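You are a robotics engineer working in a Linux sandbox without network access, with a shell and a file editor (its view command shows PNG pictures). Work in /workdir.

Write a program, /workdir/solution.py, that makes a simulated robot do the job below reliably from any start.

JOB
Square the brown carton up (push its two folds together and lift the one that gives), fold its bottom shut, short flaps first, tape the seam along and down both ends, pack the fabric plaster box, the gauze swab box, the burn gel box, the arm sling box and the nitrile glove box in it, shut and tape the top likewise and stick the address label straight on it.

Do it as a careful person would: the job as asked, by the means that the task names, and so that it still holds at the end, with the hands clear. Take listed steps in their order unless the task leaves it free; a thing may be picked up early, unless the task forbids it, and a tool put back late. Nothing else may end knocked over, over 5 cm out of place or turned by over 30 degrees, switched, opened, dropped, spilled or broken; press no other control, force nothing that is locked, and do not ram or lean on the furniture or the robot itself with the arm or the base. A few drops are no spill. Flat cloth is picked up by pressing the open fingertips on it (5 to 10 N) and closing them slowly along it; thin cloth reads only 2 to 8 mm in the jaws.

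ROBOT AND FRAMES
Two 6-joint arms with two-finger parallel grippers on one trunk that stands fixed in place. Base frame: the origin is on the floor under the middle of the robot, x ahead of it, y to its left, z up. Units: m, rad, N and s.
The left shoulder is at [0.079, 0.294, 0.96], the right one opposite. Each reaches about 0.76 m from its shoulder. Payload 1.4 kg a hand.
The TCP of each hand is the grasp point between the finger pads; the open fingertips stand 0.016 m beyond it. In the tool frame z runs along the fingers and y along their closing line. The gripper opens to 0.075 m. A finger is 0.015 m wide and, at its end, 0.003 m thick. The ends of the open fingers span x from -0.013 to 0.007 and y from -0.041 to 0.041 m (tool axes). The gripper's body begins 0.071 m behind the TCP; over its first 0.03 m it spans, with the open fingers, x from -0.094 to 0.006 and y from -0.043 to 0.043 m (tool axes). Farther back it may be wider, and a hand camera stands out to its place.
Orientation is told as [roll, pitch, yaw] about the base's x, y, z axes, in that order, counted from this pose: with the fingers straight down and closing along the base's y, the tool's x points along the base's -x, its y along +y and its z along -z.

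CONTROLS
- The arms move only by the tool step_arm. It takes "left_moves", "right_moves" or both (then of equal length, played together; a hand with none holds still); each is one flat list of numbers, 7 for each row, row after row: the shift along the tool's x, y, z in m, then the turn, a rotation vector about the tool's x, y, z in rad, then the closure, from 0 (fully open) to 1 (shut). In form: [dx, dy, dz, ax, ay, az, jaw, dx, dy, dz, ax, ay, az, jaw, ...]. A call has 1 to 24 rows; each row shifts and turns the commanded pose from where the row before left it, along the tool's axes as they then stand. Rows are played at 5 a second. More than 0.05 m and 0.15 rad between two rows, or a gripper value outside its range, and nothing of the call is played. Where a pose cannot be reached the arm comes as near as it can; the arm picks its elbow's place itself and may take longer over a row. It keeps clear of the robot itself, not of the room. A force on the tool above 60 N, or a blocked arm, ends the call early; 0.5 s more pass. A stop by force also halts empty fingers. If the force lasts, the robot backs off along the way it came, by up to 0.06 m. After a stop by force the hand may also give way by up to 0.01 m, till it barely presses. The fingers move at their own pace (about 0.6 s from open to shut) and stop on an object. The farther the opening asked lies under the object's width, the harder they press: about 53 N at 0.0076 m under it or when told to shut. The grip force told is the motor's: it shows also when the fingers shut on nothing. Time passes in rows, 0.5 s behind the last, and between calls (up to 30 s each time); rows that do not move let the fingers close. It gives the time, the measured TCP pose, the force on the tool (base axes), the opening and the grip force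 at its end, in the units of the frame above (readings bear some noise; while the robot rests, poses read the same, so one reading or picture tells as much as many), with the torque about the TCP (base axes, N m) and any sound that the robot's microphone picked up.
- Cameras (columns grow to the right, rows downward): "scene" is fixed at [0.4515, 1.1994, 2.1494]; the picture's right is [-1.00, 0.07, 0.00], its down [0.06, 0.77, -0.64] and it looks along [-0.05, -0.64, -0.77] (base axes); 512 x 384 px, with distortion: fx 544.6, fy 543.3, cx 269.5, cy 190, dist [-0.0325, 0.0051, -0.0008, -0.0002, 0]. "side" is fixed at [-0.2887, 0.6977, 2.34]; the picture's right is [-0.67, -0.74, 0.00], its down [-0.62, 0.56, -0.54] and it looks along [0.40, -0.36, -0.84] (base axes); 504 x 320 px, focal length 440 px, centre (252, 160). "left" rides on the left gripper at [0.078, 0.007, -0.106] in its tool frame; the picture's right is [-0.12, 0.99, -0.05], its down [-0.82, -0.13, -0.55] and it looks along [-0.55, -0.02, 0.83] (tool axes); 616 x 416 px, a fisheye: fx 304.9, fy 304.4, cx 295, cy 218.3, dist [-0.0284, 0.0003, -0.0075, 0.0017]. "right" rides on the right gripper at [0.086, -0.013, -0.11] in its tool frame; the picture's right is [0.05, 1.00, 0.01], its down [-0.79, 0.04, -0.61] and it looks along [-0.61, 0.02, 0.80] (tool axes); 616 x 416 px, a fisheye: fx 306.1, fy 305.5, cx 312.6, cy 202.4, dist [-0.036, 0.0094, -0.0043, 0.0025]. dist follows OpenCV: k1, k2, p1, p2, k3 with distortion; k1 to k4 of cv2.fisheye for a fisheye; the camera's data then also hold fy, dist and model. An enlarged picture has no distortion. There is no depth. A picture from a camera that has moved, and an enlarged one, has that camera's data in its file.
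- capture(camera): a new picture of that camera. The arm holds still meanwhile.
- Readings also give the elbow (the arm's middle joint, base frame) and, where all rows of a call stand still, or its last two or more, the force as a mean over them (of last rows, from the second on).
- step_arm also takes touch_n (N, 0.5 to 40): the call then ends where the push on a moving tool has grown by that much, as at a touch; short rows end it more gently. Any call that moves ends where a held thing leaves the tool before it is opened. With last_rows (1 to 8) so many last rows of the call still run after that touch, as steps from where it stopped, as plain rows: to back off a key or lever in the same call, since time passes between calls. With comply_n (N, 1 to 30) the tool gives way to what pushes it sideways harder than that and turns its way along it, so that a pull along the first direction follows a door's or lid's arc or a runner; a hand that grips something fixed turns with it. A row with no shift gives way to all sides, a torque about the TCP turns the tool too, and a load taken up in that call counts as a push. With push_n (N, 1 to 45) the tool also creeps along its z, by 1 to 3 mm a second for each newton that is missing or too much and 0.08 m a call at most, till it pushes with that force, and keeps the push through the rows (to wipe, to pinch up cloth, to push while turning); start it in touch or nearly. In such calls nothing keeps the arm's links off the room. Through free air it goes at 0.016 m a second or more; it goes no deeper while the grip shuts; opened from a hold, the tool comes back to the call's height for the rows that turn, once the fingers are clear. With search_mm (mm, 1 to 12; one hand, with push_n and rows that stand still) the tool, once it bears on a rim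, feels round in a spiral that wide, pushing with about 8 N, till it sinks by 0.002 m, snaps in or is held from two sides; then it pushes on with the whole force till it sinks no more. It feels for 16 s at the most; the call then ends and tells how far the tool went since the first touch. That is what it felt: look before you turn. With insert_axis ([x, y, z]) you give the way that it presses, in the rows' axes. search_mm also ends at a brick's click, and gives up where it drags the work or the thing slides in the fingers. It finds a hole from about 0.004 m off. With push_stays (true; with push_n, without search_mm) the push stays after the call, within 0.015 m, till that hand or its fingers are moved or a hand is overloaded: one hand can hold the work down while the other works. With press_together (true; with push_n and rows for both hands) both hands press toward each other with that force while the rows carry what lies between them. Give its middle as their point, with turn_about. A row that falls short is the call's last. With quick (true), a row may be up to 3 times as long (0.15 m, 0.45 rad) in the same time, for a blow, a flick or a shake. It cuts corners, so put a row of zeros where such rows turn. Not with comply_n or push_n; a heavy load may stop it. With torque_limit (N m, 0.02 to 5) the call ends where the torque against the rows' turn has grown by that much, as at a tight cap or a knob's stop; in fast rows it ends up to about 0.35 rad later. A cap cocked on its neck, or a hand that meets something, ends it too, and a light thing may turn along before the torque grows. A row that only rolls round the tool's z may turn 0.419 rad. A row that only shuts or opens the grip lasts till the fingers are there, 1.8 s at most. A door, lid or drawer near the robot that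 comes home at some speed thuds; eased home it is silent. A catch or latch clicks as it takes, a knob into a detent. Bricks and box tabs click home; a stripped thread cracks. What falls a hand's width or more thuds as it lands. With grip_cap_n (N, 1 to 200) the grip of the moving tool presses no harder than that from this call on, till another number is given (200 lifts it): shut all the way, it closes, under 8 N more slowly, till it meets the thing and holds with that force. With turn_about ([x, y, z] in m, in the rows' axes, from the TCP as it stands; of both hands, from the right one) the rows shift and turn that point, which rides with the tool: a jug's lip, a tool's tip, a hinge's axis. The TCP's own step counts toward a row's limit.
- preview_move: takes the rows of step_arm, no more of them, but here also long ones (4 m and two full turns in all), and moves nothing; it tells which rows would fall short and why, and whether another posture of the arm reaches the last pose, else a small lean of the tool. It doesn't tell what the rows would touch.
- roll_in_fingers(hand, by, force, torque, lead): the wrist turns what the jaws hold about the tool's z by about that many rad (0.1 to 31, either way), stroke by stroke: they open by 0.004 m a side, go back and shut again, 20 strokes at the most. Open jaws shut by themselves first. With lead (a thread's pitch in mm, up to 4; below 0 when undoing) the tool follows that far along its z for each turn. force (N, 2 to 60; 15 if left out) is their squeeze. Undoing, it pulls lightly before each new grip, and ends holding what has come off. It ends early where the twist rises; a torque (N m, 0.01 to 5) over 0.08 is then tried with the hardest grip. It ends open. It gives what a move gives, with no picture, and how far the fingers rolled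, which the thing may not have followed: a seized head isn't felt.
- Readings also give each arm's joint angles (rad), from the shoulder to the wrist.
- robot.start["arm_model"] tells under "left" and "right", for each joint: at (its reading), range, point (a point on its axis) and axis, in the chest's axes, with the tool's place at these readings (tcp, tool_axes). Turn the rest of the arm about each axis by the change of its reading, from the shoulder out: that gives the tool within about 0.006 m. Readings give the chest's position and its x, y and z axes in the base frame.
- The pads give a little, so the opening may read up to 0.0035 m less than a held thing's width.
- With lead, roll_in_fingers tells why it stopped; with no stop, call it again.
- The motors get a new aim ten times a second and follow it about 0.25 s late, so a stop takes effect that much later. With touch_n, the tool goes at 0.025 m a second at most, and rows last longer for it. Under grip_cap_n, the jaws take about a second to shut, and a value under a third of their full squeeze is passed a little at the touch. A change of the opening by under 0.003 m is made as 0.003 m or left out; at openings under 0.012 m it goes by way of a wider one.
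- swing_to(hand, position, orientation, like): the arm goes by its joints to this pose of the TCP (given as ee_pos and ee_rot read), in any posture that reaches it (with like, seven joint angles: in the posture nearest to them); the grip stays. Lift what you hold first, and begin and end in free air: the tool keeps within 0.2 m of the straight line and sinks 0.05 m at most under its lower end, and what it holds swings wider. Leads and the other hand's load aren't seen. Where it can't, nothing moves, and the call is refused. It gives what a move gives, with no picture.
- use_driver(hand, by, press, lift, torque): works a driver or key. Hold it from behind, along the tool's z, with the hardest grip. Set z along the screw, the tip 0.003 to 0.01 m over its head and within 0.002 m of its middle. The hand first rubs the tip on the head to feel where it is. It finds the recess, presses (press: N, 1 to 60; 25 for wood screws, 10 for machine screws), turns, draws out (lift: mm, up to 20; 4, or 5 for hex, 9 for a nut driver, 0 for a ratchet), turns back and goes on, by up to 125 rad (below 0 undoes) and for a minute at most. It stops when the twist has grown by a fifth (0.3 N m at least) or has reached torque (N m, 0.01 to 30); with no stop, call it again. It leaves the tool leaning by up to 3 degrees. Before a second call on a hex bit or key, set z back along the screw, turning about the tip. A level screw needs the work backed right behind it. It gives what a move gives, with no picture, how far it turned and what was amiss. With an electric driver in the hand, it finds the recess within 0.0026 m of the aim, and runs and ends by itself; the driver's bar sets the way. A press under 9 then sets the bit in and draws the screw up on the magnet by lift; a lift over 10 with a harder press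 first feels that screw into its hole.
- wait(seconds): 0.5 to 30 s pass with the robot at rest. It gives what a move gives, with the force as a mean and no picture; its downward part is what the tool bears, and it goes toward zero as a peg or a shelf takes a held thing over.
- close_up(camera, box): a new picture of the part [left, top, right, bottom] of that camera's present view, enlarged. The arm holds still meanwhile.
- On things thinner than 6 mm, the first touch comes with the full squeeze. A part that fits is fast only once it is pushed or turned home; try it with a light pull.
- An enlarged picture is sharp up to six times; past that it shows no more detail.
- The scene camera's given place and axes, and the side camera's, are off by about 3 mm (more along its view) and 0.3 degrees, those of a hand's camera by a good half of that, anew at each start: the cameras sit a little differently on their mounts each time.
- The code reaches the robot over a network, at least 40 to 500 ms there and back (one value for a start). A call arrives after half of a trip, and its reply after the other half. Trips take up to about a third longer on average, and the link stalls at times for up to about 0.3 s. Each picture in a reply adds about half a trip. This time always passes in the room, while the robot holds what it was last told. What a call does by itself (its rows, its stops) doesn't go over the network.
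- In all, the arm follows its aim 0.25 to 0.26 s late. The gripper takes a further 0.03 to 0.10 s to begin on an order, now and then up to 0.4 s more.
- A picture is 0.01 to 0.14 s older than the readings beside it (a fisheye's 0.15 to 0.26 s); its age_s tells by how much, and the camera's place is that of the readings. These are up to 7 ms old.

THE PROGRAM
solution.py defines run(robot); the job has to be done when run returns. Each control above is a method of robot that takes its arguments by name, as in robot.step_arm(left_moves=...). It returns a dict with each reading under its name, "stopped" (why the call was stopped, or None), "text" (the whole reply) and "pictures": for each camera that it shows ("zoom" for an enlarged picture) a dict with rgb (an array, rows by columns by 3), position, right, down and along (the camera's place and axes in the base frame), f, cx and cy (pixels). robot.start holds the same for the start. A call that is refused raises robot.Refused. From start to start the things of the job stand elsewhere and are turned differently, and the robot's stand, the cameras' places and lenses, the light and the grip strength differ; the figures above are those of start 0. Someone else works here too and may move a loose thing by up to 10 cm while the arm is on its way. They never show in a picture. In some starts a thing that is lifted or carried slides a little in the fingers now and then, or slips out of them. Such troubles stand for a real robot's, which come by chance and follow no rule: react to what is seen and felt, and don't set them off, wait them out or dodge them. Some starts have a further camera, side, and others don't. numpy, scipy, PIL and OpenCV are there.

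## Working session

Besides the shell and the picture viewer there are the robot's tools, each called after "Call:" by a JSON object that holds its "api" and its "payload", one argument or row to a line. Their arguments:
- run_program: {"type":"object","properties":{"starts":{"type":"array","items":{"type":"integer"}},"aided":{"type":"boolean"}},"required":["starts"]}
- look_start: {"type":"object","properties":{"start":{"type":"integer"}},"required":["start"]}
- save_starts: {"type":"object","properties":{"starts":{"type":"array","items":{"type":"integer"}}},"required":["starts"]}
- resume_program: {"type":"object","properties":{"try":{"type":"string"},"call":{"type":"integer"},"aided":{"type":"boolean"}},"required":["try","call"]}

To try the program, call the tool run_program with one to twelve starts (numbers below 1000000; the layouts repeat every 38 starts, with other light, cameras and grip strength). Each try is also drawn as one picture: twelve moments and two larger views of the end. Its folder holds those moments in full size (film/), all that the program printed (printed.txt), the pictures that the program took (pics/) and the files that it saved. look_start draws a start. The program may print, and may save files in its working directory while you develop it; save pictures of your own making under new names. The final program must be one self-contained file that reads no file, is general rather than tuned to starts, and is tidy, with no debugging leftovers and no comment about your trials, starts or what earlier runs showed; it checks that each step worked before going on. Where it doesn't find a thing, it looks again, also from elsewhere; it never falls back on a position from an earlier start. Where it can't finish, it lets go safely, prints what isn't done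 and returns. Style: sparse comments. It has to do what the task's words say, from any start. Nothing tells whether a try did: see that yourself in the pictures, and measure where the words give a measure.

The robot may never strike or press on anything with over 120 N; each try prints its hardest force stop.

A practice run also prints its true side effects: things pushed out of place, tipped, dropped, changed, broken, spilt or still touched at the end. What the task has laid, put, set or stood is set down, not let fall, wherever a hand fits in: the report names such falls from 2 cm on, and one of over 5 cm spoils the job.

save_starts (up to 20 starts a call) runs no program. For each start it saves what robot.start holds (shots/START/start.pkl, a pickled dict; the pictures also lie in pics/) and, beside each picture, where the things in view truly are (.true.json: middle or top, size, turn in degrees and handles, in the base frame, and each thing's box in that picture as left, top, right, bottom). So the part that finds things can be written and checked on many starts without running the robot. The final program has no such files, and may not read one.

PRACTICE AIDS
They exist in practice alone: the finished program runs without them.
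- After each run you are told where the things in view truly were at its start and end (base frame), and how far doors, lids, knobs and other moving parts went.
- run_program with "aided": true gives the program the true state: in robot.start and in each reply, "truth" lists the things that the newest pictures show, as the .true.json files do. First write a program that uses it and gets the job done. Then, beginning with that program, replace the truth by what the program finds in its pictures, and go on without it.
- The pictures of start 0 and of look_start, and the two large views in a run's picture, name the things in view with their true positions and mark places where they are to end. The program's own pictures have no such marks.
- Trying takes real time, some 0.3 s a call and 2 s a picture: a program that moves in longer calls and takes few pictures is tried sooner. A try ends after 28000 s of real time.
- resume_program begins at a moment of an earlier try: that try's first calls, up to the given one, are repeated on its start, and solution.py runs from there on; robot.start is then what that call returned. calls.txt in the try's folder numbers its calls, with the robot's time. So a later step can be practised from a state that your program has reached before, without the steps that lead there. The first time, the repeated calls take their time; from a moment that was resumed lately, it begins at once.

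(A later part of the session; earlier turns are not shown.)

View /workdir/view/a.png

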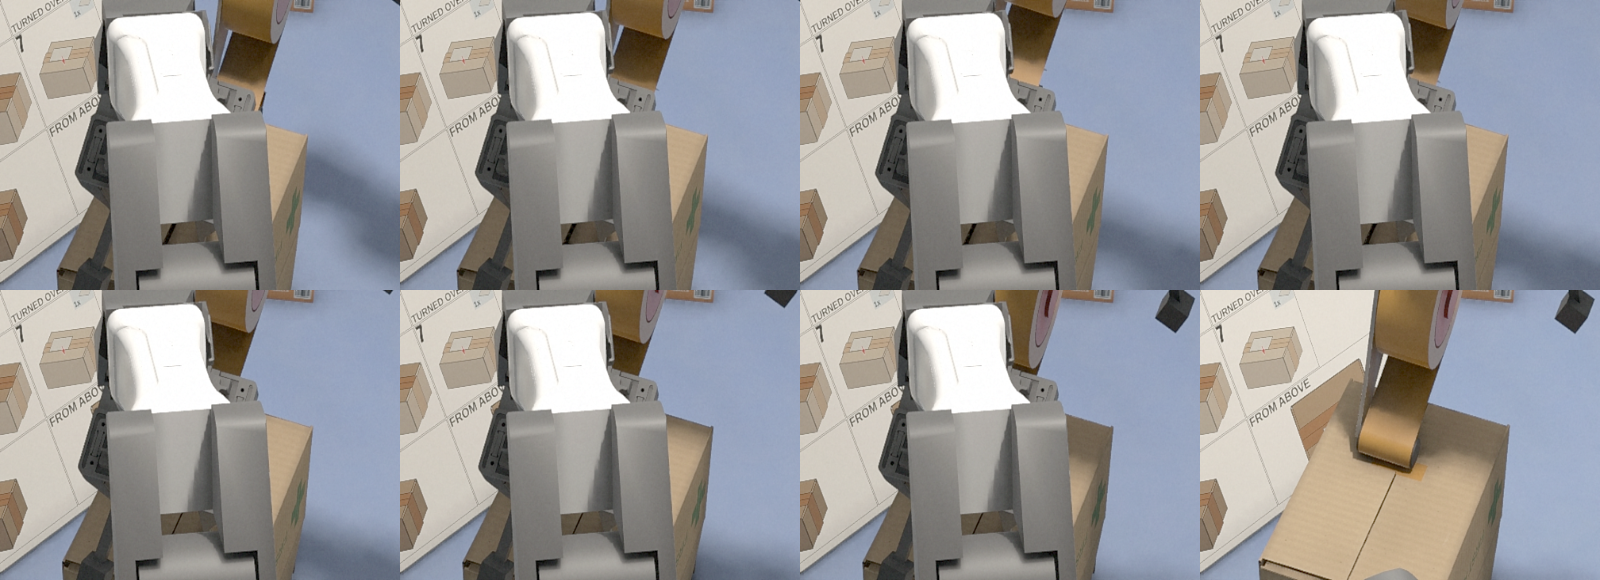

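```bash
cd /workdir && cat src/00_base.py src/10_space.py src/20_rig.py
```

```text
"""Erect a carton, tape its bottom, pack five boxes, tape its top and label it."""
from dataclasses import dataclass, field, replace
from itertools import product

import cv2
import numpy as np
from scipy import sparse
from scipy.ndimage import map_coordinates
from scipy.optimize import least_squares
from scipy.sparse.csgraph import connected_components, dijkstra
from scipy.spatial.distance import cdist
from scipy.spatial.transform import Rotation

X, Y, Z = np.eye(3)
DOWN = np.diag([-1.0, 1.0, -1.0])
rad = np.radians


class Failed(Exception):
    """A step could not be done."""


# ---------------------------------------------------------------- geometry

def vec(*values):
    return np.array(values, float)


def norm(v):
    return np.sqrt(np.einsum("...i,...i", v, v))


def unit(v):
    return np.asarray(v, float) / np.maximum(norm(v), 1e-12)[..., None]


def wrap(angle, period=2 * np.pi):
    return (angle + period / 2) % period - period / 2


def skew(v):
    return np.cross(np.eye(3), np.asarray(v, float)[..., None, :])


def turn(axis, angle):
    k = skew(axis)
    angle = np.asarray(angle, float)[..., None, None]
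    return np.eye(3) + np.sin(angle) * k + (1 - np.cos(angle)) * (k @ k)


def exp(rotvec):
    return Rotation.from_rotvec(rotvec).as_matrix()


def log(matrix):
    return Rotation.from_matrix(matrix).as_rotvec()


def aim(z, x):
    """Axes with the given z, and x as near the given one as can be."""
    z = unit(z)
    x = unit(x - z * np.dot(x, z))
    return np.column_stack([x, np.cross(z, x), z])


def pose(position=(0, 0, 0), axes=np.eye(3)):
    position, axes = np.asarray(position, float), np.asarray(axes)
    T = np.zeros(np.broadcast_shapes(position.shape[:-1], axes.shape[:-2]) + (4, 4))
    T[..., :3, :3], T[..., :3, 3], T[..., 3, 3] = axes, position, 1
    return T


def inv(T):
    return np.linalg.inv(T)


def at(T, points):
    return np.asarray(points, float) @ T[:3, :3].T + T[:3, 3]


def shifted(T, by):
    return pose(by) @ T


def turned(T, point, axis, angle):
    return pose(point, turn(axis, angle)) @ pose(-point) @ T


def yaw_of(v):
    return np.arctan2(v[1], v[0])


def apart(A, B):
    return norm(B[:3, 3] - A[:3, 3]), norm(log(A[:3, :3].T @ B[:3, :3]))


def between(A, B, share):
    share = np.asarray(share, float)[..., None]
    return pose(A[:3, 3] + share * (B[:3, 3] - A[:3, 3]), A[:3, :3] @ exp(share * log(A[:3, :3].T @ B[:3, :3])))


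# ---------------------------------------------------------------- cameras

class View:
    """A picture with its lens and its camera's pose."""

    def __init__(self, name, data):
        self.name, self.rgb = name, np.asarray(data["rgb"], np.uint8)
        self.f = vec(data["f"], data.get("fy", data["f"]))
        self.c = vec(data["cx"], data["cy"])
        self.model, self.dist = data.get("model"), data.get("dist")
        self.size = vec(*self.rgb.shape[1::-1])
        u, _, v = np.linalg.svd(np.column_stack([data["right"], data["down"], data["along"]]))
        self.told = self.T = pose(data["position"], u @ v)

    def _stretch(self, angle):
        return np.polyval(np.r_[self.dist[3::-1], 1], angle * angle)

    def pixels(self, points):
        v = (np.asarray(points, float) - self.T[:3, 3]) @ self.T[:3, :3]
        if self.model == "fisheye":
            angle = np.minimum(np.arctan2(norm(v[..., :2]), v[..., 2]), 1.5)
            xy = unit(v[..., :2]) * (angle * self._stretch(angle))[..., None]
        else:
            xy = v[..., :2] / np.maximum(v[..., 2:], 1e-3)
            if self.model:
                k1, k2, p1, p2, k3 = self.dist
                r2 = np.minimum(norm(xy) ** 2, 2)[..., None]
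                xy = xy * (1 + r2 * (k1 + r2 * (k2 + r2 * k3)) + 2 * xy @ vec(p2, p1)[:, None]) + r2 * vec(p2, p1)
        return xy * self.f + self.c

    def own_rays(self, pixels):
        xy = (np.asarray(pixels, float).reshape(-1, 2) - self.c) / self.f
        if self.model == "fisheye":
            angle = norm(xy)
            for _ in range(8):
                angle = norm(xy) / self._stretch(np.minimum(angle, 1.5))
            return np.column_stack([unit(xy) * np.sin(angle)[:, None], np.cos(angle)])
        if self.model:
            xy = cv2.undistortPoints(xy[:, None], np.eye(3), np.asarray(self.dist, float))[:, 0]
        return unit(np.column_stack([xy, np.ones(len(xy))]))

    def on_plane(self, pixels, point, normal=Z):
        rays = self.own_rays(pixels) @ self.T[:3, :3].T
        return self.T[:3, 3] + rays * ((point - self.T[:3, 3]) @ normal / (rays @ normal))[:, None]

    def shows(self, pixels, border=2):
        inside = np.all((pixels >= border) & (pixels <= self.size - 1 - border), axis=-1)
        if self.model == "fisheye":
            inside &= norm((pixels - self.c) / self.f) < 0.98
        return inside


# ---------------------------------------------------------------- arm model

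UPPER, FORE, FORE_BEND, WRIST = 0.264, 0.25224, 0.24017, 0.074
WRIST_TO_TCP = vec(0.044, 0, 0.1663)
LOW = vec(-2.58, -1.535, 0.035, -1.535, -1.535, -2.059)
HIGH = vec(2.58, 2.059, 3.054, 1.535, 1.535, 2.059)
USUAL = vec(0, 0.2, 1.7, 1.24, 0, 0)
STIFFNESS = vec(80, 80, 80, 10, 10, 10)
STICTION = vec(0.005, 0.016, 0.014, 0.010, 0.0075, 0.009)
FLEX = vec(0.001, 0.001, 0.001, 0.011, 0.015, 0.015)


class Arm:
    """Kinematics of one arm; all methods take stacks of poses or joint angles."""

    def __init__(self, base):
        self.base = base

    def links(self, q):
        """Frames at shoulder, elbow, first and second wrist joint, the roll joint and the TCP."""
        q = np.moveaxis(np.asarray(q, float), -1, 0)
        shoulder = pose(self.base, turn(Z, q[0])) @ pose((0.02, 0, 0), turn(Y, q[1]))
        elbow = shoulder @ pose((0, 0, UPPER), turn(Y, q[2]))
        pitch = elbow @ pose((-0.06, 0, 0.245), turn(Y, q[3]))
        swing = pitch @ pose((0, 0, WRIST), turn(X, q[4]))
        roll = swing @ pose(axes=turn(Z, q[5]))
        return shoulder, elbow, pitch, swing, roll, roll @ pose(WRIST_TO_TCP)

    def tool(self, q):
        return self.links(q)[-1]

    def joints(self, T):
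        """Joint angles for tool poses, and their least distance from a limit."""
        w = T[..., :3, 3] - T[..., :3, :3] @ WRIST_TO_TCP - self.base
        q1 = np.arctan2(w[..., 1], w[..., 0])
        M = turn(Z, -q1) @ T[..., :3, :3]
        pitch = wrap(np.arctan2(M[..., 0, 2], M[..., 2, 2]) - 2.4) + 2.4
        x = norm(w[..., :2]) - 0.02 - WRIST * np.sin(pitch)
        z = w[..., 2] - WRIST * np.cos(pitch)
        reach = np.hypot(x, z)
        bend = np.arccos(np.clip((reach ** 2 - UPPER ** 2 - FORE ** 2) / (2 * UPPER * FORE), -1, 1))
        q2 = np.arctan2(x, z) - np.arctan2(FORE * np.sin(bend), UPPER + FORE * np.cos(bend))
        q3 = bend + FORE_BEND
        q = np.stack([q1, q2, q3, pitch - q2 - q3, np.arcsin(np.clip(-M[..., 1, 2], -1, 1)),
                      np.arctan2(M[..., 1, 0], M[..., 1, 1])], axis=-1)
        return q, np.minimum(np.minimum(q - LOW, HIGH - q).min(axis=-1), (UPPER + FORE - reach) * 10)

    def torques(self, q, point, force):
        """Joint torques of a force at a point given in tool axes."""
        *frames, tcp = self.links(q)
        axes = [Z] + [F[:3, k] for F, k in zip(frames, (1, 1, 1, 0, 2))]
        places = [self.base] + [F[:3, 3] for F in frames]
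        return np.sum(np.cross(at(tcp, point) - places, force) * axes, axis=1)

    def own_weight(self, q):
        """Rough joint torques of the arm's own weight."""
        _, elbow, pitch, _, _, tcp = self.links(q)
        masses = ((1.2, elbow[:3, 3], 2), (1.37, pitch[:3, 3], 3), (0.5, at(pitch, (-0.05, 0, 0.11)), 4),
                  (0.55, at(tcp, (-0.044, 0, -0.09)), 6))
        return sum(self.torques(q, at(inv(tcp), place), -9.81 * mass * Z) * (np.arange(6) < joints)
                   for mass, place, joints in masses)


# ---------------------------------------------------------------- clearance

@dataclass
class Block:
    """A box-shaped obstacle; a contact that is meant is allowed for by slack."""
    T: np.ndarray
    size: np.ndarray
    slack: float = 0.0

    def distance(self, points):
        d = np.abs((points - self.T[:3, 3]) @ self.T[:3, :3]) - np.asarray(self.size) / 2
        return norm(np.maximum(d, 0)) + np.minimum(d.max(axis=-1), 0) + self.slack

    @property
    def corners(self):
        return at(self.T, np.array(list(product((-0.5, 0.5), repeat=3))) * self.size)


@dataclass
class Cluster:
    """An obstacle made of balls, each as x, y, z and radius."""
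    balls: np.ndarray

    def distance(self, points):
        return (cdist(points.reshape(-1, 3), self.balls[:, :3]) - self.balls[:, 3]).min(axis=1).reshape(points.shape[:-1])


def string(start, end, radius, count):
    return np.linspace(vec(*start, radius), vec(*end, radius), count)


def placed(T, balls):
    centres = balls[:, :3] @ T[..., :3, :3].mT + T[..., None, :3, 3]
    return np.concatenate([centres, np.broadcast_to(balls[:, 3:], centres.shape[:-1] + (1,))], axis=-1)


# z, thickness and the x of the back edge
SECTIONS = ((0.0145, 0.003, -0.008), (0.009, 0.004, -0.014), (0.003, 0.005, -0.019), (-0.004, 0.007, -0.025),
            (-0.012, 0.011, -0.032), (-0.022, 0.015, -0.039), (-0.033, 0.019, -0.05), (-0.046, 0.023, -0.072),
            (-0.06, 0.026, -0.098))
FINGER = np.vstack([string((back + t / 2, t / 2, z), (0.007 - t / 2, t / 2, z), t / 2, 4) for z, t, back in SECTIONS])
PALM = np.vstack([string((-0.088, y, -0.083), (-0.005, y, -0.083), 0.015, 5) for y in (-0.033, 0, 0.033)]
                 + [string((-0.044, 0, -0.11), (-0.044, 0, -0.18), 0.036, 3),
                    string((0.005, 0, -0.128), (0.065, 0, -0.122), 0.012, 4), [(0.087, 0, -0.118, 0.026)]])
LIMBS = (string((0, 0, 0.09), (0, 0, UPPER), 0.048, 4), string((-0.055, 0, 0.05), (-0.06, 0, 0.245), 0.042, 5),
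         np.vstack([string((-0.04, 0, WRIST), (-0.075, 0, WRIST), 0.036, 2), [(-0.055, 0, 0.03, 0.036)]]))


def tool_balls(gap):
    finger = FINGER + (0, gap / 2, 0, 0)
    return np.vstack([finger, finger * (1, -1, 1, 1), PALM])


def clearance(balls, obstacles, enough=0.05):
    """Least distance between each set of balls and the obstacles."""
    least = np.full(len(balls), enough)
    leaders = np.arange(balls.shape[1]) // 6 * 6
    reach = np.maximum.reduceat(norm(balls[..., :3] - balls[:, leaders, :3]) + balls[..., 3], leaders[::6], axis=1)
    for obstacle in obstacles:
        near = obstacle.distance(balls[:, ::6, :3]) - reach < least[:, None]
        if near.any():
            sets, which = np.nonzero(near[:, leaders // 6])
            np.minimum.at(least, sets, obstacle.distance(balls[sets, which, :3]) - balls[sets, which, 3])
    return least


def eased(blocks, slack):
    return [replace(block, slack=slack) for block in blocks]


# ---------------------------------------------------------------- moving

OPEN_WIDTH = 0.075
MOST_ROWS = 24
TIP = vec(0.005, 0, 0.016)


@dataclass
class Aim:
    """A true tool pose, the opening, and the force that a point of the tool is to exert there."""
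    T: np.ndarray
    gap: float = None
    push: np.ndarray = field(default_factory=lambda: np.zeros(3))
    point: np.ndarray = field(default_factory=lambda: TIP)


class Hand(Arm):
    """An arm with its calibration, its last order and its last readings."""

    def __init__(self, name, start):
        model = start["arm_model"][name]
        super().__init__(vec(*model["point"][0][:2], model["point"][1][2]) + start["chest position"])
        self.name, self.side = name, 1 if name == "left" else -1
        self.offset, self.shift, self.flex, self.stiction = np.zeros(6), np.zeros(3), FLEX, STICTION
        self.heading, self.trim = np.zeros(6), np.zeros(6)
        self.load, self.held = (0.0, np.zeros(3)), np.zeros((0, 4))
        self.read(start)
        self.order = self.told
        self.goal = Aim(self.T, OPEN_WIDTH)
        self.lens = View(name, start["pictures"][name])
        self.mount = inv(self.told) @ self.lens.told

    def read(self, reply):
        angles = Rotation.from_euler("xyz", reply[self.name + "_ee_rot"])
        self.told = pose(reply[self.name + "_ee_pos"] + self.shift, angles.as_matrix() @ DOWN)
        self.q = self.joints(self.told)[0]
        self.gap = reply[self.name + "_gripper_width"]

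    @property
    def strain(self):
        """Joint torques from outside, as the joints' lag behind their order shows them."""
        return (self.q - self.joints(self.order)[0] + self.heading * self.stiction) * STIFFNESS

    @property
    def true_q(self):
        return self.q + self.offset + self.flex * (self.own_weight(self.q) + self.strain)

    @property
    def T(self):
        return self.tool(self.true_q)

    def balls(self, q, gap=None):
        shoulder, elbow, pitch, _, _, tcp = self.links(q)
        tool = np.vstack([tool_balls(self.gap if gap is None else gap), self.held])
        return np.concatenate([placed(T, part) for T, part in zip((tcp, shoulder, elbow, pitch), (tool, *LIMBS))], axis=-2)

    def obstacle(self, T=None, gap=None):
        balls = self.balls(self.true_q if T is None else self.joints(T)[0], gap)
        return Cluster(balls[(balls[:, 3] > 0.009) | (np.arange(len(balls)) % 3 == 0)])

    def weight(self, q):
        return self.torques(q, self.load[1], -9.81 * self.load[0] * Z)

    def levers(self, point):
        return np.column_stack([self.torques(self.q, point, axis) for axis in (X, Y, Z)])

    def felt(self, point=TIP):
        """The force on a point of the tool, without the load's weight."""
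        trust = 1 / (STICTION * STIFFNESS)
        return np.linalg.lstsq(self.levers(point) * trust[:, None], (self.strain - self.weight(self.q)) * trust)[0]

    @property
    def miss(self):
        return at(self.goal.T, self.goal.point) - at(self.T, self.goal.point)

    def lacking(self):
        """The force that would take the tool's point to its goal."""
        levers = self.levers(self.goal.point)
        return np.linalg.solve(levers.T / STIFFNESS @ levers + np.eye(3) / 1500, self.miss)

    def orders(self, aims):
        """Poses to command so that the soft, sticky joints reach the aims."""
        out, last = [], self.joints(self.goal.T)[0]
        for goal in aims:
            q = self.joints(goal.T)[0]
            self.heading = np.clip(self.heading + (q - last) / 0.003, -1, 1)
            outside = self.weight(q) - self.torques(q, goal.point, goal.push)
            motor = q - self.offset - self.flex * (self.own_weight(q) + outside)
            motor += self.heading * self.stiction + self.trim - outside / STIFFNESS
            out.append(self.tool(np.clip(motor, LOW + 0.004, HIGH - 0.004)))
            last = q
        return out

    def row(self, order, gap):
        step = inv(self.order) @ order
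        self.order = order
        return [*step[:3, 3], *log(step[:3, :3]), np.clip(1 - gap / OPEN_WIDTH, 0, 1)]


def rows_of(start, aims, counts):
    """Aims for single rows: so many for each leg of the way."""
    out = []
    for goal, count in zip(aims, counts):
        goal = replace(goal, gap=start.gap if goal.gap is None else goal.gap)
        for share in np.arange(1, count + 1) / count:
            out.append(replace(goal, T=between(start.T, goal.T, share),
                               push=start.push + share * (goal.push - start.push)))
        start = goal
    return out


class Rig:
    """The robot, moved in true coordinates."""

    def __init__(self, robot):
        self.robot = robot
        self.left, self.right = self.hands = [Hand(name, robot.start) for name in ("left", "right")]
        self.fixed = {name: View(name, data) for name, data in robot.start["pictures"].items()
                      if name in ("scene", "side")}

    def other(self, hand):
        return self.right if hand is self.left else self.left

    def call(self, name, **arguments):
        reply = getattr(self.robot, name)(**arguments)
        for hand in self.hands:
            if hand.name + "_ee_pos" in reply:
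                hand.read(reply)
        return reply

    def move(self, ways, speed=0.15, spin=0.55, rest=0, **options):
        """Move hands along their lists of aims, leg by leg together. Returns why it stopped, or None."""
        ways = {hand: [a if isinstance(a, Aim) else Aim(a) for a in way] for hand, way in ways.items()}
        legs = max(map(len, ways.values()))
        counts = np.ones(legs + rest, int)
        for hand, way in ways.items():
            way += way[-1:] * (len(counts) - len(way))
            for k, (a, b) in enumerate(zip([hand.goal] + way, way)):
                far, angle = apart(a.T, b.T)
                counts[k] = max(counts[k], np.ceil(5 * max(far / speed, angle / spin, norm(b.push - a.push) / 8) - 1e-6))
        rows = {hand: rows_of(hand.goal, way, counts) for hand, way in ways.items()}
        orders = {hand: hand.orders(rows[hand]) for hand in ways}
        steps = []
        for k in range(counts.sum()):
            spans = {hand: (orders[hand][k - 1] if k else hand.order, orders[hand][k]) for hand in ways}
            parts = int(max(np.max(vec(*apart(*span)) / (0.049, 0.148)) for span in spans.values())) + 1
            steps += [{hand: (between(*spans[hand], (i + 1) / parts), rows[hand][k]) for hand in ways}
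                      for i in range(parts)]
        for first in range(0, len(steps), MOST_ROWS):
            batch = steps[first:first + MOST_ROWS]
            before = {hand: (hand.order, hand.goal) for hand in ways}
            moves = {hand.name + "_moves": [float(x) for step in batch
                                            for x in hand.row(step[hand][0], step[hand][1].gap)] for hand in ways}
            stopped = self.call("step_arm", **moves, **options)["stopped"]
            for hand in ways:
                hand.goal = batch[-1][hand][1]
            if stopped:
                self._stopped_in([before] + batch)
                return stopped
        return None

    def _stopped_in(self, steps):
        step = min(steps, key=lambda s: sum(np.dot(apart(hand.told, s[hand][0]), (1, 0.1)) for hand in s))
        for hand in step:
            hand.order, hand.heading = hand.told, np.zeros(6)
            hand.goal = Aim(hand.T, step[hand][1].gap)

    def go(self, hand, *aims, **how):
        return self.move({hand: aims}, **how)

    def lead(self, ways, most=6.0, sliding=False, speed=0.05):
        """Move against a resistance, leg by leg, making up the force that lacks; when sliding, only across the push."""
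        extra = {hand: np.zeros(3) for hand in ways}
        for aims in zip(*ways.values()):
            for hand, goal in zip(ways, aims):
                extra[hand] -= sliding * unit(goal.push) * (extra[hand] @ unit(goal.push))
                extra[hand] *= most / max(norm(extra[hand]), most)
            if self.move({hand: [replace(goal, push=goal.push + extra[hand])] for hand, goal in zip(ways, aims)}, speed):
                raise Failed("an arm was blocked")
            for hand in ways:
                extra[hand] += 0.8 * hand.lacking()

    def grip(self, hand, gap, force=200):
        self.go(hand, replace(hand.goal, gap=gap), rest=3 if force == 200 else 7, grip_cap_n=force)
        return hand.gap

    def settle(self, hand, within=0.0015, point=TIP):
        """Take out what is left of the error, in free air."""
        for _ in range(3):
            if norm(at(hand.T, point) - at(hand.goal.T, point)) < within:
                break
            miss = hand.joints(hand.goal.T)[0] - hand.true_q
            short = miss * hand.heading > 0
            hand.trim += np.clip(miss, -0.05, 0.05) * (short | (np.abs(miss) > hand.stiction))
            hand.heading = np.where(~short & (np.abs(miss) > 0.003), 0.6 * np.sign(miss), hand.heading)
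            self.go(hand, hand.goal, rest=1)

    def swing(self, hand, T):
        """Go by the joints; this also makes the commanded pose known again."""
        hand.trim = np.zeros(6)
        goal = Aim(T, hand.goal.gap)
        order = hand.orders([goal])[0]
        angles = Rotation.from_matrix(order[:3, :3] @ DOWN).as_euler("xyz")
        try:
            reply = self.call("swing_to", hand=hand.name, position=(order[:3, 3] - hand.shift).tolist(),
                              orientation=angles.tolist())
        except self.robot.Refused:
            return False
        if reply["stopped"]:
            self._stopped_in([{hand: (order, goal)}])
            return False
        hand.order, hand.goal = order, goal
        return True

    def camera(self, name):
        """The named camera's lens at its present, true pose."""
        if name in self.fixed:
            return self.fixed[name]
        hand = getattr(self, name)
        hand.lens.T = hand.T @ hand.mount
        return hand.lens

    def look(self, name, points=None):
        """A whole picture, or an enlarged one of the part that holds the points (None if out of view)."""
        camera = self.camera(name)
        if points is None:
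            view = View(name, self.call("capture", camera=name)["pictures"][name])
        else:
            pixels = camera.pixels(points)
            low, high = np.maximum(pixels.min(axis=0) - 3, 0), np.minimum(pixels.max(axis=0) + 3, camera.size)
            if np.any(high - low < 12):
                return None
            try:
                reply = self.call("close_up", camera=name, box=[int(x) for x in (*low, *high)])
            except self.robot.Refused:
                return None
            view = View(name, reply["pictures"]["zoom"])
        view.T = camera.T
        return view
```

```bash
cd /workdir && cat src/30_calib.py src/40_plan.py src/45_things.py
```

```text
# ---------------------------------------------------------------- calibration

def features(view):
    sift = cv2.SIFT_create(1500, contrastThreshold=0.02, enable_precise_upscale=True)
    keys, looks = sift.detectAndCompute(cv2.cvtColor(view.rgb, cv2.COLOR_RGB2GRAY), None)
    if len(keys) < 2:
        return np.tile(Z, (2, 1)), np.zeros((2, 128), np.float32)
    return view.own_rays([key.pt for key in keys]), np.sqrt(looks / looks.sum(axis=1, keepdims=True))


def matches(one, two, A, B):
    """Indices of the features that two pictures share, taken from poses A and B."""
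    likeness = one[1] @ two[1].T
    a, b = np.arange(len(likeness)), likeness.argmax(axis=1)
    best, mutual = likeness[a, b], likeness.argmax(axis=0)[b] == a
    likeness[a, b] = 0
    good = mutual & (1 - best < 0.6 * (1 - likeness.max(axis=1)))
    ra, rb = one[0][a], two[0][b]
    baseline = B[:3, 3] - A[:3, 3]
    if norm(baseline) < 1e-4:
        good &= norm(ra - rb) < 0.002
        return a[good], b[good]
    good &= np.abs(np.cross(ra @ A[:3, :3].T, rb @ B[:3, :3].T) @ unit(baseline)) < 0.2
    good &= (ra[:, 2] > 0.3) & (rb[:, 2] > 0.3) & (norm(ra - rb) > 0.01)
    a, b, ra, rb = a[good], b[good], ra[good], rb[good]
    if len(a) >= 12:
        _, fits = cv2.findEssentialMat(ra[:, :2] / ra[:, 2:], rb[:, :2] / rb[:, 2:], np.eye(3), cv2.RANSAC, 0.99, 0.003)
        if fits is not None and fits.sum() >= 10:
            return a[fits.ravel() > 0], b[fits.ravel() > 0]
    return a[:0], b[:0]


def tracks(views):
    """Sightings of points seen thrice or more: the view's number, the point's number and the ray."""
    found = [features(view) for view in views]
    first = np.cumsum([0] + [len(rays) for rays, _ in found])
    links = np.hstack([np.array(matches(found[i], found[j], views[i].T, views[j].T)) + first[[i, j], None]
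                       for i in range(len(views)) for j in range(i)])
    graph = sparse.coo_matrix((np.ones(links.shape[1]), links), (first[-1],) * 2)
    label = connected_components(graph, directed=False)[1]
    keep = np.bincount(label)[label] >= 3
    if keep.sum() < 200:
        raise Failed("the cameras show too little to calibrate the arms")
    seen_in = np.repeat(np.arange(len(views)), np.diff(first))
    return seen_in[keep], np.unique(label[keep], return_inverse=True)[1], np.vstack([f[0] for f in found])[keep]


def summed(index, values, shape):
    total = np.zeros(shape + values.shape[1:])
    np.add.at(total, index, values)
    return total


def adjust(views, poses_of, spread):
    """Bundle adjustment of the parameters behind the views' poses. Returns them and the well seen points."""
    view, point, rays = tracks(views)
    focal = vec(*[v.f[0] for v in views])[view]
    x, N, K, eye = np.zeros(len(spread)), point.max() + 1, len(views), np.eye(3)
    T = poses_of(x)[view]
    d = np.einsum("nij,nj->ni", T[:, :3, :3], rays)
    across = eye - d[:, :, None] * d[:, None]
    P = np.linalg.solve(summed(point, across + 1e-3 * eye, (N,)),
                        summed(point, across @ T[:, :3, 3:] + 1e-3 * (T[:, :3, 3:] + 0.4 * d[..., None]), (N,)))[..., 0]
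    for step in range(24):
        T = poses_of(x)
        moved = (poses_of(x + 1e-6 * np.eye(len(x))) - T) / 1e-6
        turns = (moved[..., :3, :3] @ T[:, :3, :3].mT)[..., [2, 0, 1], [1, 2, 0]]
        D = np.concatenate([moved[..., :3, 3], turns], axis=2).reshape(len(x), -1).T
        d = np.einsum("nij,nj->ni", T[view, :3, :3], rays)
        far, v = norm(P[point] - T[view, :3, 3]), unit(P[point] - T[view, :3, 3])
        miss = (v - d) * focal[:, None]
        scale = max(0.7, 20 * 0.75 ** step)
        w = ((far > 0.08) / (scale ** 2 + norm(miss) ** 2))[:, None, None]
        by_point = (eye - v[:, :, None] * v[:, None]) * (focal / far)[:, None, None]
        by_view = np.concatenate([-by_point, skew(v) * focal[:, None, None]], axis=2)
        V = inv(summed(point, w * by_point @ by_point, (N,)) + 10 * eye)
        W = summed((point, view), w * by_view.mT @ by_point, (N, K)).reshape(N, K * 6, 3)
        U = sparse.block_diag(list(summed(view, w * by_view.mT @ by_view, (K,)))).toarray()
        point_slope = summed(point, w * by_point @ miss[..., None], (N,))
        slope = summed(view, w * by_view.mT @ miss[..., None], (K,)).ravel() - (W @ V @ point_slope).sum(axis=0)[:, 0]
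        curve = U - np.tensordot(W @ V, W, ([0, 2], [0, 2]))
        dx = -np.linalg.solve(D.T @ curve @ D + np.diag(spread ** -2), D.T @ slope + x / spread ** 2)
        x += dx
        P -= (V @ (point_slope + W.mT @ (D @ dx)[:, None]))[..., 0]
    return x, P[np.bincount(point, norm(miss) < 1.2) >= 4]


def calibrate(rig, views):
    """Find the arms' offsets and flex and the cameras' true places from pictures of the room."""
    fixed = list(rig.fixed)
    per_hand = np.r_[0.015, 0.015, 0.015, 0.06, 0.06, 0.06, FLEX * 0.6, [0.002] * 3, [0.003] * 3, [0.005] * 6]
    per_view = vec(0.001, 0.001, 0.001, 0.002, 0.003, 0.004)
    spread = np.r_[per_hand, per_hand, np.tile([0.004] * 3 + [0.005] * 3, len(fixed)), np.tile(per_view, len(views))]
    on_hand = [[k for k, view in enumerate(views) if view.name == hand.name] for hand in rig.hands]
    angles = [np.array([views[k].q for k in own]) for own in on_hand]
    weights = [np.array([hand.own_weight(q) for q in own]) for hand, own in zip(rig.hands, angles)]

    def nudged(T, by):
        return T @ pose(by[..., :3], turn(unit(by[..., 3:]), norm(by[..., 3:])))

    def base_shift(hand, offset, flex, error):
        # the readings are nearly right at the fingertips of an arm in its usual posture
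        truly = USUAL + offset + (FLEX + flex) * hand.own_weight(USUAL)
        return error[..., :3] + (hand.tool(USUAL) - hand.tool(truly))[..., :3, 3]

    def poses_of(x):
        T = np.zeros(x.shape[:-1] + (len(views), 4, 4))
        x = x.reshape(x.shape[:-1] + (-1, 6))
        for k, name in enumerate(fixed):
            T[..., [view.name == name for view in views], :, :] = nudged(rig.fixed[name].told, x[..., [8 + k], :])
        for k, hand in enumerate(rig.hands):
            offset, flex, mount, error = (x[..., [4 * k + i], :] for i in range(4))
            q = angles[k] + offset + (FLEX + flex) * weights[k] + x[..., 8 + len(fixed):, :][..., on_hand[k], :]
            tools = shifted(hand.tool(q), base_shift(hand, offset, flex, error))
            T[..., on_hand[k], :, :] = tools @ nudged(hand.mount, mount)
        return T

    best, points = adjust(views, poses_of, spread)
    for view, T in zip(views, poses_of(best)):
        view.T = T
    best = best.reshape(-1, 6)
    for k, name in enumerate(fixed):
        rig.fixed[name].T = nudged(rig.fixed[name].told, best[8 + k])
    for k, hand in enumerate(rig.hands):
        hand.offset, flex, mount, error = best[4 * k:4 * k + 4]
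        hand.flex, hand.mount = FLEX + flex, nudged(hand.mount, mount)
        hand.shift = base_shift(hand, hand.offset, flex, error)
        hand.base = hand.base + hand.shift
        hand.told, hand.order = shifted(hand.told, hand.shift), shifted(hand.order, hand.shift)
        hand.goal = Aim(hand.T, hand.goal.gap)
    return points


# x, y (towards the hand's own side), z, roll, pitch, yaw of the left hand; the right one mirrors them
OUTLOOKS = ((0.36, 0.45, 0.96, 0.0, 0.05, 0.1), (0.38, 0.36, 0.93, -0.15, -0.1, -1.3),
            (0.30, 0.22, 0.99, -0.5, -0.1, 0.2), (0.44, 0.22, 0.98, 0.3, -0.5, -0.7),
            (0.42, 0.10, 0.93, -0.4, -0.1, 0.8), (0.38, 0.02, 0.98, -0.2, -0.2, -0.1),
            (0.36, -0.12, 0.95, -0.6, -0.3, 0.2), (0.33, 0.05, 0.92, 0.4, -0.2, -1.5),
            (0.28, 0.15, 0.93, 0.1, 0.1, -0.3))


def parked(rig, hand):
    """A pose beside the work that leaves the scene camera the best view."""
    eye = rig.fixed["scene"].told[:3, 3]
    sight = unit(np.array(list(product(np.linspace(0.28, 0.62, 5), np.linspace(-0.5, 0.5, 11), (0.8,)))) - eye)
    poses = np.array([pose((0.06, 0.3 * hand.side, 0), turn(Z, bearing * hand.side)) @ pose((out, 0, 1.0), turn(Y, -0.25) @ DOWN)
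                      for bearing, out in product((1.0, 1.4, 0.6, 1.8), (0.24, 0.16))])
    balls = hand.balls(hand.joints(poses)[0])
    hidden = norm(np.cross(balls[:, :, None, :3] - eye, sight)) < balls[..., 3:]
    return poses[np.argmin(hidden.any(axis=1).sum(axis=1) + 0.5 * np.arange(len(poses)))]


def survey(rig):
    """Look at the bench from many sides and calibrate. Returns the views and the points found in them."""
    for hand in rig.hands:
        rig.swing(hand, parked(rig, hand))
    views = []
    for name in rig.fixed:
        views.append(rig.look(name))
        for y in (-0.3, 0, 0.3):
            views.append(rig.look(name, vec(0.52, y, 0.8) + np.array(list(product((-0.25, 0.25), (-0.2, 0.2), (0,))))))
    for hand in rig.hands:
        lags = []
        for x, y, z, roll, pitch, yaw in OUTLOOKS:
            axes = Rotation.from_euler("xyz", (roll * hand.side, pitch, yaw * hand.side)).as_matrix() @ DOWN
            T = pose((x, y * hand.side, z), axes)
            if rig.swing(hand, hand.tool(hand.joints(T)[0] + 0.03 * vec(1, 1, -1, 1, 1, 1) * (-1) ** len(lags))):
                rig.go(hand, T, speed=0.03, rest=2)
                views.append(rig.look(hand.name))
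                views[-1].q = hand.q
                lags.append((hand.joints(hand.order)[0] - hand.q) * hand.heading)
        if len(lags) < 4:
            raise Failed("the %s arm cannot look around" % hand.name)
        hand.stiction = np.clip(np.mean(lags, axis=0), 0.4 * STICTION, 2 * STICTION)
        rig.swing(hand, parked(rig, hand))
    views = [view for view in views if view]
    return views, calibrate(rig, views)


# ---------------------------------------------------------------- planning

TRUNK = [Block(pose((-0.07, 0, 0.86)), (0.42, 0.9, 0.09)), Block(pose((-0.07, 0, 0.45)), (0.36, 0.36, 0.8))]


def all_axes(steepest=1.75, step=0.22):
    """Tool axes spread evenly over the directions from straight down to a little above level."""
    out = []
    for tilt in np.arange(0, steepest, step):
        for bearing in np.linspace(0, 2 * np.pi, max(1, round(2 * np.pi * np.sin(tilt) / step)), endpoint=False):
            lean = turn(turn(Z, bearing) @ Y, -tilt) @ DOWN
            out += list(lean @ turn(Z, np.arange(20) * np.pi / 10))
    return np.array(out)


ANY_AXES = all_axes()


def facing(direction, within):
    return ANY_AXES[ANY_AXES[:, :, 2] @ unit(direction) > np.cos(within)]


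def touching(place, axes, point=TIP):
    """Tool poses that bring a point of the tool to a place."""
    return pose(place, axes) @ pose(-np.asarray(point))


def pinches(places, closing, step=0.12):
    """Tool poses at the places that close along a direction."""
    axes = aim(closing, vec(0.31, 0.47, 0.83))[:, [1, 2, 0]] @ turn(Y, np.arange(0, 2 * np.pi, step))
    axes = np.vstack([axes, axes @ turn(Z, np.pi)])
    return pose(np.reshape(places, (-1, 1, 3)), axes).reshape(-1, 4, 4)


def unease(hand, T, obstacles, gap, room=0.015):
    """Cost of tool poses for being near joint limits or obstacles; over 100 where they cannot be taken."""
    q, margin = hand.joints(T)
    cost = np.where(margin > 0.05, 0.03 / np.maximum(margin, 0.05) ** 1.5 + 0.05 * norm(q[:, 4:]) ** 2, 1e4)
    usable = np.flatnonzero(cost < 100)
    if len(usable):
        clear = clearance(hand.balls(q[usable], gap), obstacles, room)
        cost[usable] += 4 * (1 - clear / room) ** 2 + 100 * (clear < 0)
    return cost


def best_way(hand, stations, gap, liking=0.0, room=0.015, steady=3.0):
    """One pose from each station's (poses, obstacles), turning little between them. Returns the poses and their cost."""
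    total, trail, last = None, [], None
    for T, obstacles in stations:
        cost = unease(hand, T, obstacles, gap, room) + liking
        keep = np.argsort(cost)[:400]
        T, cost = T[keep], cost[keep]
        if last is None:
            total, back = cost, None
        else:
            turning = cdist(T[:, :3, :3].reshape(-1, 9), last[:, :3, :3].reshape(-1, 9)) / np.sqrt(2)
            through = total + steady * turning * (1 + 3 * turning)
            total, back = cost + through.min(axis=1), through.argmin(axis=1)
        trail.append((T, back))
        last = T
    k, way = total.argmin(), []
    for T, back in trail[::-1]:
        way.append(T[k])
        k = None if back is None else back[k]
    return way[::-1], total.min()


def route(hand, start, end, obstacles, gap, room=0.025):
    """Joint angles along a free way from start to end, or None."""
    weights = vec(0.45, 0.4, 0.35, 0.25, 0.2, 0.1)
    at_ends = np.minimum(clearance(hand.balls(np.array([start, end]), gap), obstacles) - 0.002, room)

    def free(q):
        needed = np.minimum((at_ends + 0.15 * cdist(q * weights, [start * weights, end * weights])).min(axis=1), room)
        return clearance(hand.balls(q, gap), obstacles) >= needed

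    def line(a, b):
        return np.linspace(a, b, int(norm((b - a) * weights) / 0.012) + 2)

    if free(line(start, end)).all():
        return line(start, end)
    random = np.random.default_rng(0)
    backed = [hand.joints(shifted(T, up * Z) @ pose((0, 0, -back))) for T in hand.tool([start, end])
              for up, back in product((0, 0.03, 0.07, 0.14), (0, 0.03, 0.07, 0.12))]
    for count, spread in ((150, 0.3), (500, 0.55)):
        nodes = start + random.uniform(-0.15, 1.15, (count, 1)).clip(0, 1) * (end - start)
        nodes += random.normal(0, spread, (count, 6)) * random.uniform(0.2, 1, (count, 1))
        nodes = np.vstack([nodes.clip(LOW + 0.1, HIGH - 0.1)] + [q for q, margin in backed if margin > 0.05])
        nodes = np.vstack([start, end, nodes[free(nodes) & (norm(hand.joints(hand.tool(nodes))[0] - nodes) < 1e-3)]])
        length = cdist(nodes * weights, nodes * weights) + 0.01
        checked = set()
        for _ in range(2 * count):
            far, before = dijkstra(length, indices=1, return_predecessors=True)
            if np.isinf(far[0]):
                break
            path = [0]
            while path[-1] != 1:
                path.append(before[path[-1]])
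            for a, b in zip(path, path[1:]):
                if (a, b) not in checked and not free(line(nodes[a], nodes[b])).all():
                    length[a, b] = length[b, a] = 0
                    break
                checked.add((a, b))
            else:
                return np.vstack([line(nodes[a], nodes[b]) for a, b in zip(path, path[1:])])
    return None


def travel(rig, hand, T, obstacles, gap=None, speed=0.22):
    """Take a hand through free air to a pose."""
    if gap is not None and abs(gap - hand.goal.gap) > 0.002:
        rig.grip(hand, gap)
    obstacles = [*obstacles, *TRUNK, rig.other(hand).obstacle()]
    start = np.clip(hand.joints(hand.goal.T)[0], LOW, HIGH)
    way = route(hand, start, hand.joints(T)[0], obstacles, None)
    if way is None:
        raise Failed("the %s arm finds no free way" % hand.name)
    hand.trim = np.zeros(6)
    if rig.go(hand, *hand.tool(way[:0:-3][::-1]), speed=speed, spin=0.7):
        raise Failed("the %s arm met something on its way" % hand.name)


def stand_off(hand, T, obstacles, gap=None, way=None, room=0.028):
    """The nearest pose in free air behind this one, or in a given direction from it."""
    backed = shifted(T, np.arange(0.02, 0.16, 0.01)[:, None] * (-T[:3, 2] if way is None else unit(way)))
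    q, margin = hand.joints(backed)
    return backed[np.argmax(clearance(hand.balls(q, gap), obstacles, room) - np.cumsum(margin < 0.04))]


def reach(rig, hand, T, obstacles, gap=None, way=None):
    """Travel to a stand-off, and ease in from there."""
    travel(rig, hand, stand_off(hand, T, obstacles, gap, way), obstacles, gap)
    rig.go(hand, T, speed=0.06)
    rig.settle(hand, 0.002)


def withdraw(rig, hand, obstacles, way=None):
    hand.trim = np.zeros(6)
    rig.go(hand, stand_off(hand, hand.goal.T, obstacles, None, way), speed=0.07)


# ---------------------------------------------------------------- the things

CARD = 0.003
LENGTH, WIDTH, FLAP = 0.22, 0.15, 0.076
LONG_PIVOT, SHORT_PIVOT = 0.0505, 0.047
WALLS = ("front", "right", "back", "left")
BOTTOM, TOP = -1, 1


@dataclass
class Carton:
    """x runs from the left wall to the right one, y to the front wall, z to the top; shear is 90 degrees when square."""
    T: np.ndarray
    shear: float = np.pi / 2
    folds: dict = field(default_factory=dict)

    def wall(self, name):
        """A frame in the wall's middle with y outward and z to the top, and the wall's length."""
        slant = WIDTH * vec(np.cos(self.shear), -np.sin(self.shear), 0)
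        corners = vec(-LENGTH / 2, WIDTH / 2, 0) + np.array([0 * X, LENGTH * X, LENGTH * X + slant, slant, 0 * X])
        a, b = corners[WALLS.index(name):][:2]
        return self.T @ pose((a + b) / 2, aim(Z, b - a)) @ pose((0, 0.002, 0)), norm(b - a)

    def flap(self, name, end, fold=None):
        """A frame in the middle of the flap's crease with y out of its outer face and z to its free edge."""
        T, length = self.wall(name)
        fold = self.folds.get((name, end), 0) if fold is None else fold
        pivot = LONG_PIVOT if length > 0.2 else SHORT_PIVOT
        return T @ pose((0, 0, end * pivot), np.diag([end, 1, end]) @ turn(X, fold)), length - 0.006

    def folds_at(self):
        """The middles of the two edges along which the carton was laid flat."""
        return at(self.T, [(-LENGTH / 2, WIDTH / 2, 0),
                           (LENGTH / 2 + WIDTH * np.cos(self.shear), WIDTH * (0.5 - np.sin(self.shear)), 0)])

    def folded(self, end, **folds):
        return replace(self, folds={**self.folds, **{(name, end): fold for name, fold in folds.items()}})

    def panels(self):
        out = {}
        for name in WALLS:
            T, length = self.wall(name)
            out[name] = Block(T, vec(length, CARD, 2 * (LONG_PIVOT if length > 0.2 else SHORT_PIVOT)))
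            for end in (BOTTOM, TOP):
                T, length = self.flap(name, end)
                out[name, end] = Block(T @ pose((0, 0, FLAP / 2)), vec(length, CARD, FLAP))
        return out

    def blocks(self, *touched, slack=0.012):
        return [replace(block, slack=slack * (key in touched)) for key, block in self.panels().items()]


# the tape gun lying on its side: x to its nose, z up from the middle of the roll
HANDLE, ROLL, ROLLER = vec(-0.09, -0.017, 0), vec(0.029, 0.008, 0), vec(0.133, -0.05, 0)
ROLLER_RADIUS = 0.012


def gun_blocks(T):
    return [Block(T @ pose(HANDLE), vec(0.127, 0.023, 0.032)), Block(T @ pose((0.112, -0.038, 0)), vec(0.07, 0.05, 0.058)),
            *(Block(T @ pose(ROLL, turn(Z, k * np.pi / 4)), vec(0.104, 0.043, 0.058)) for k in range(4))]
```

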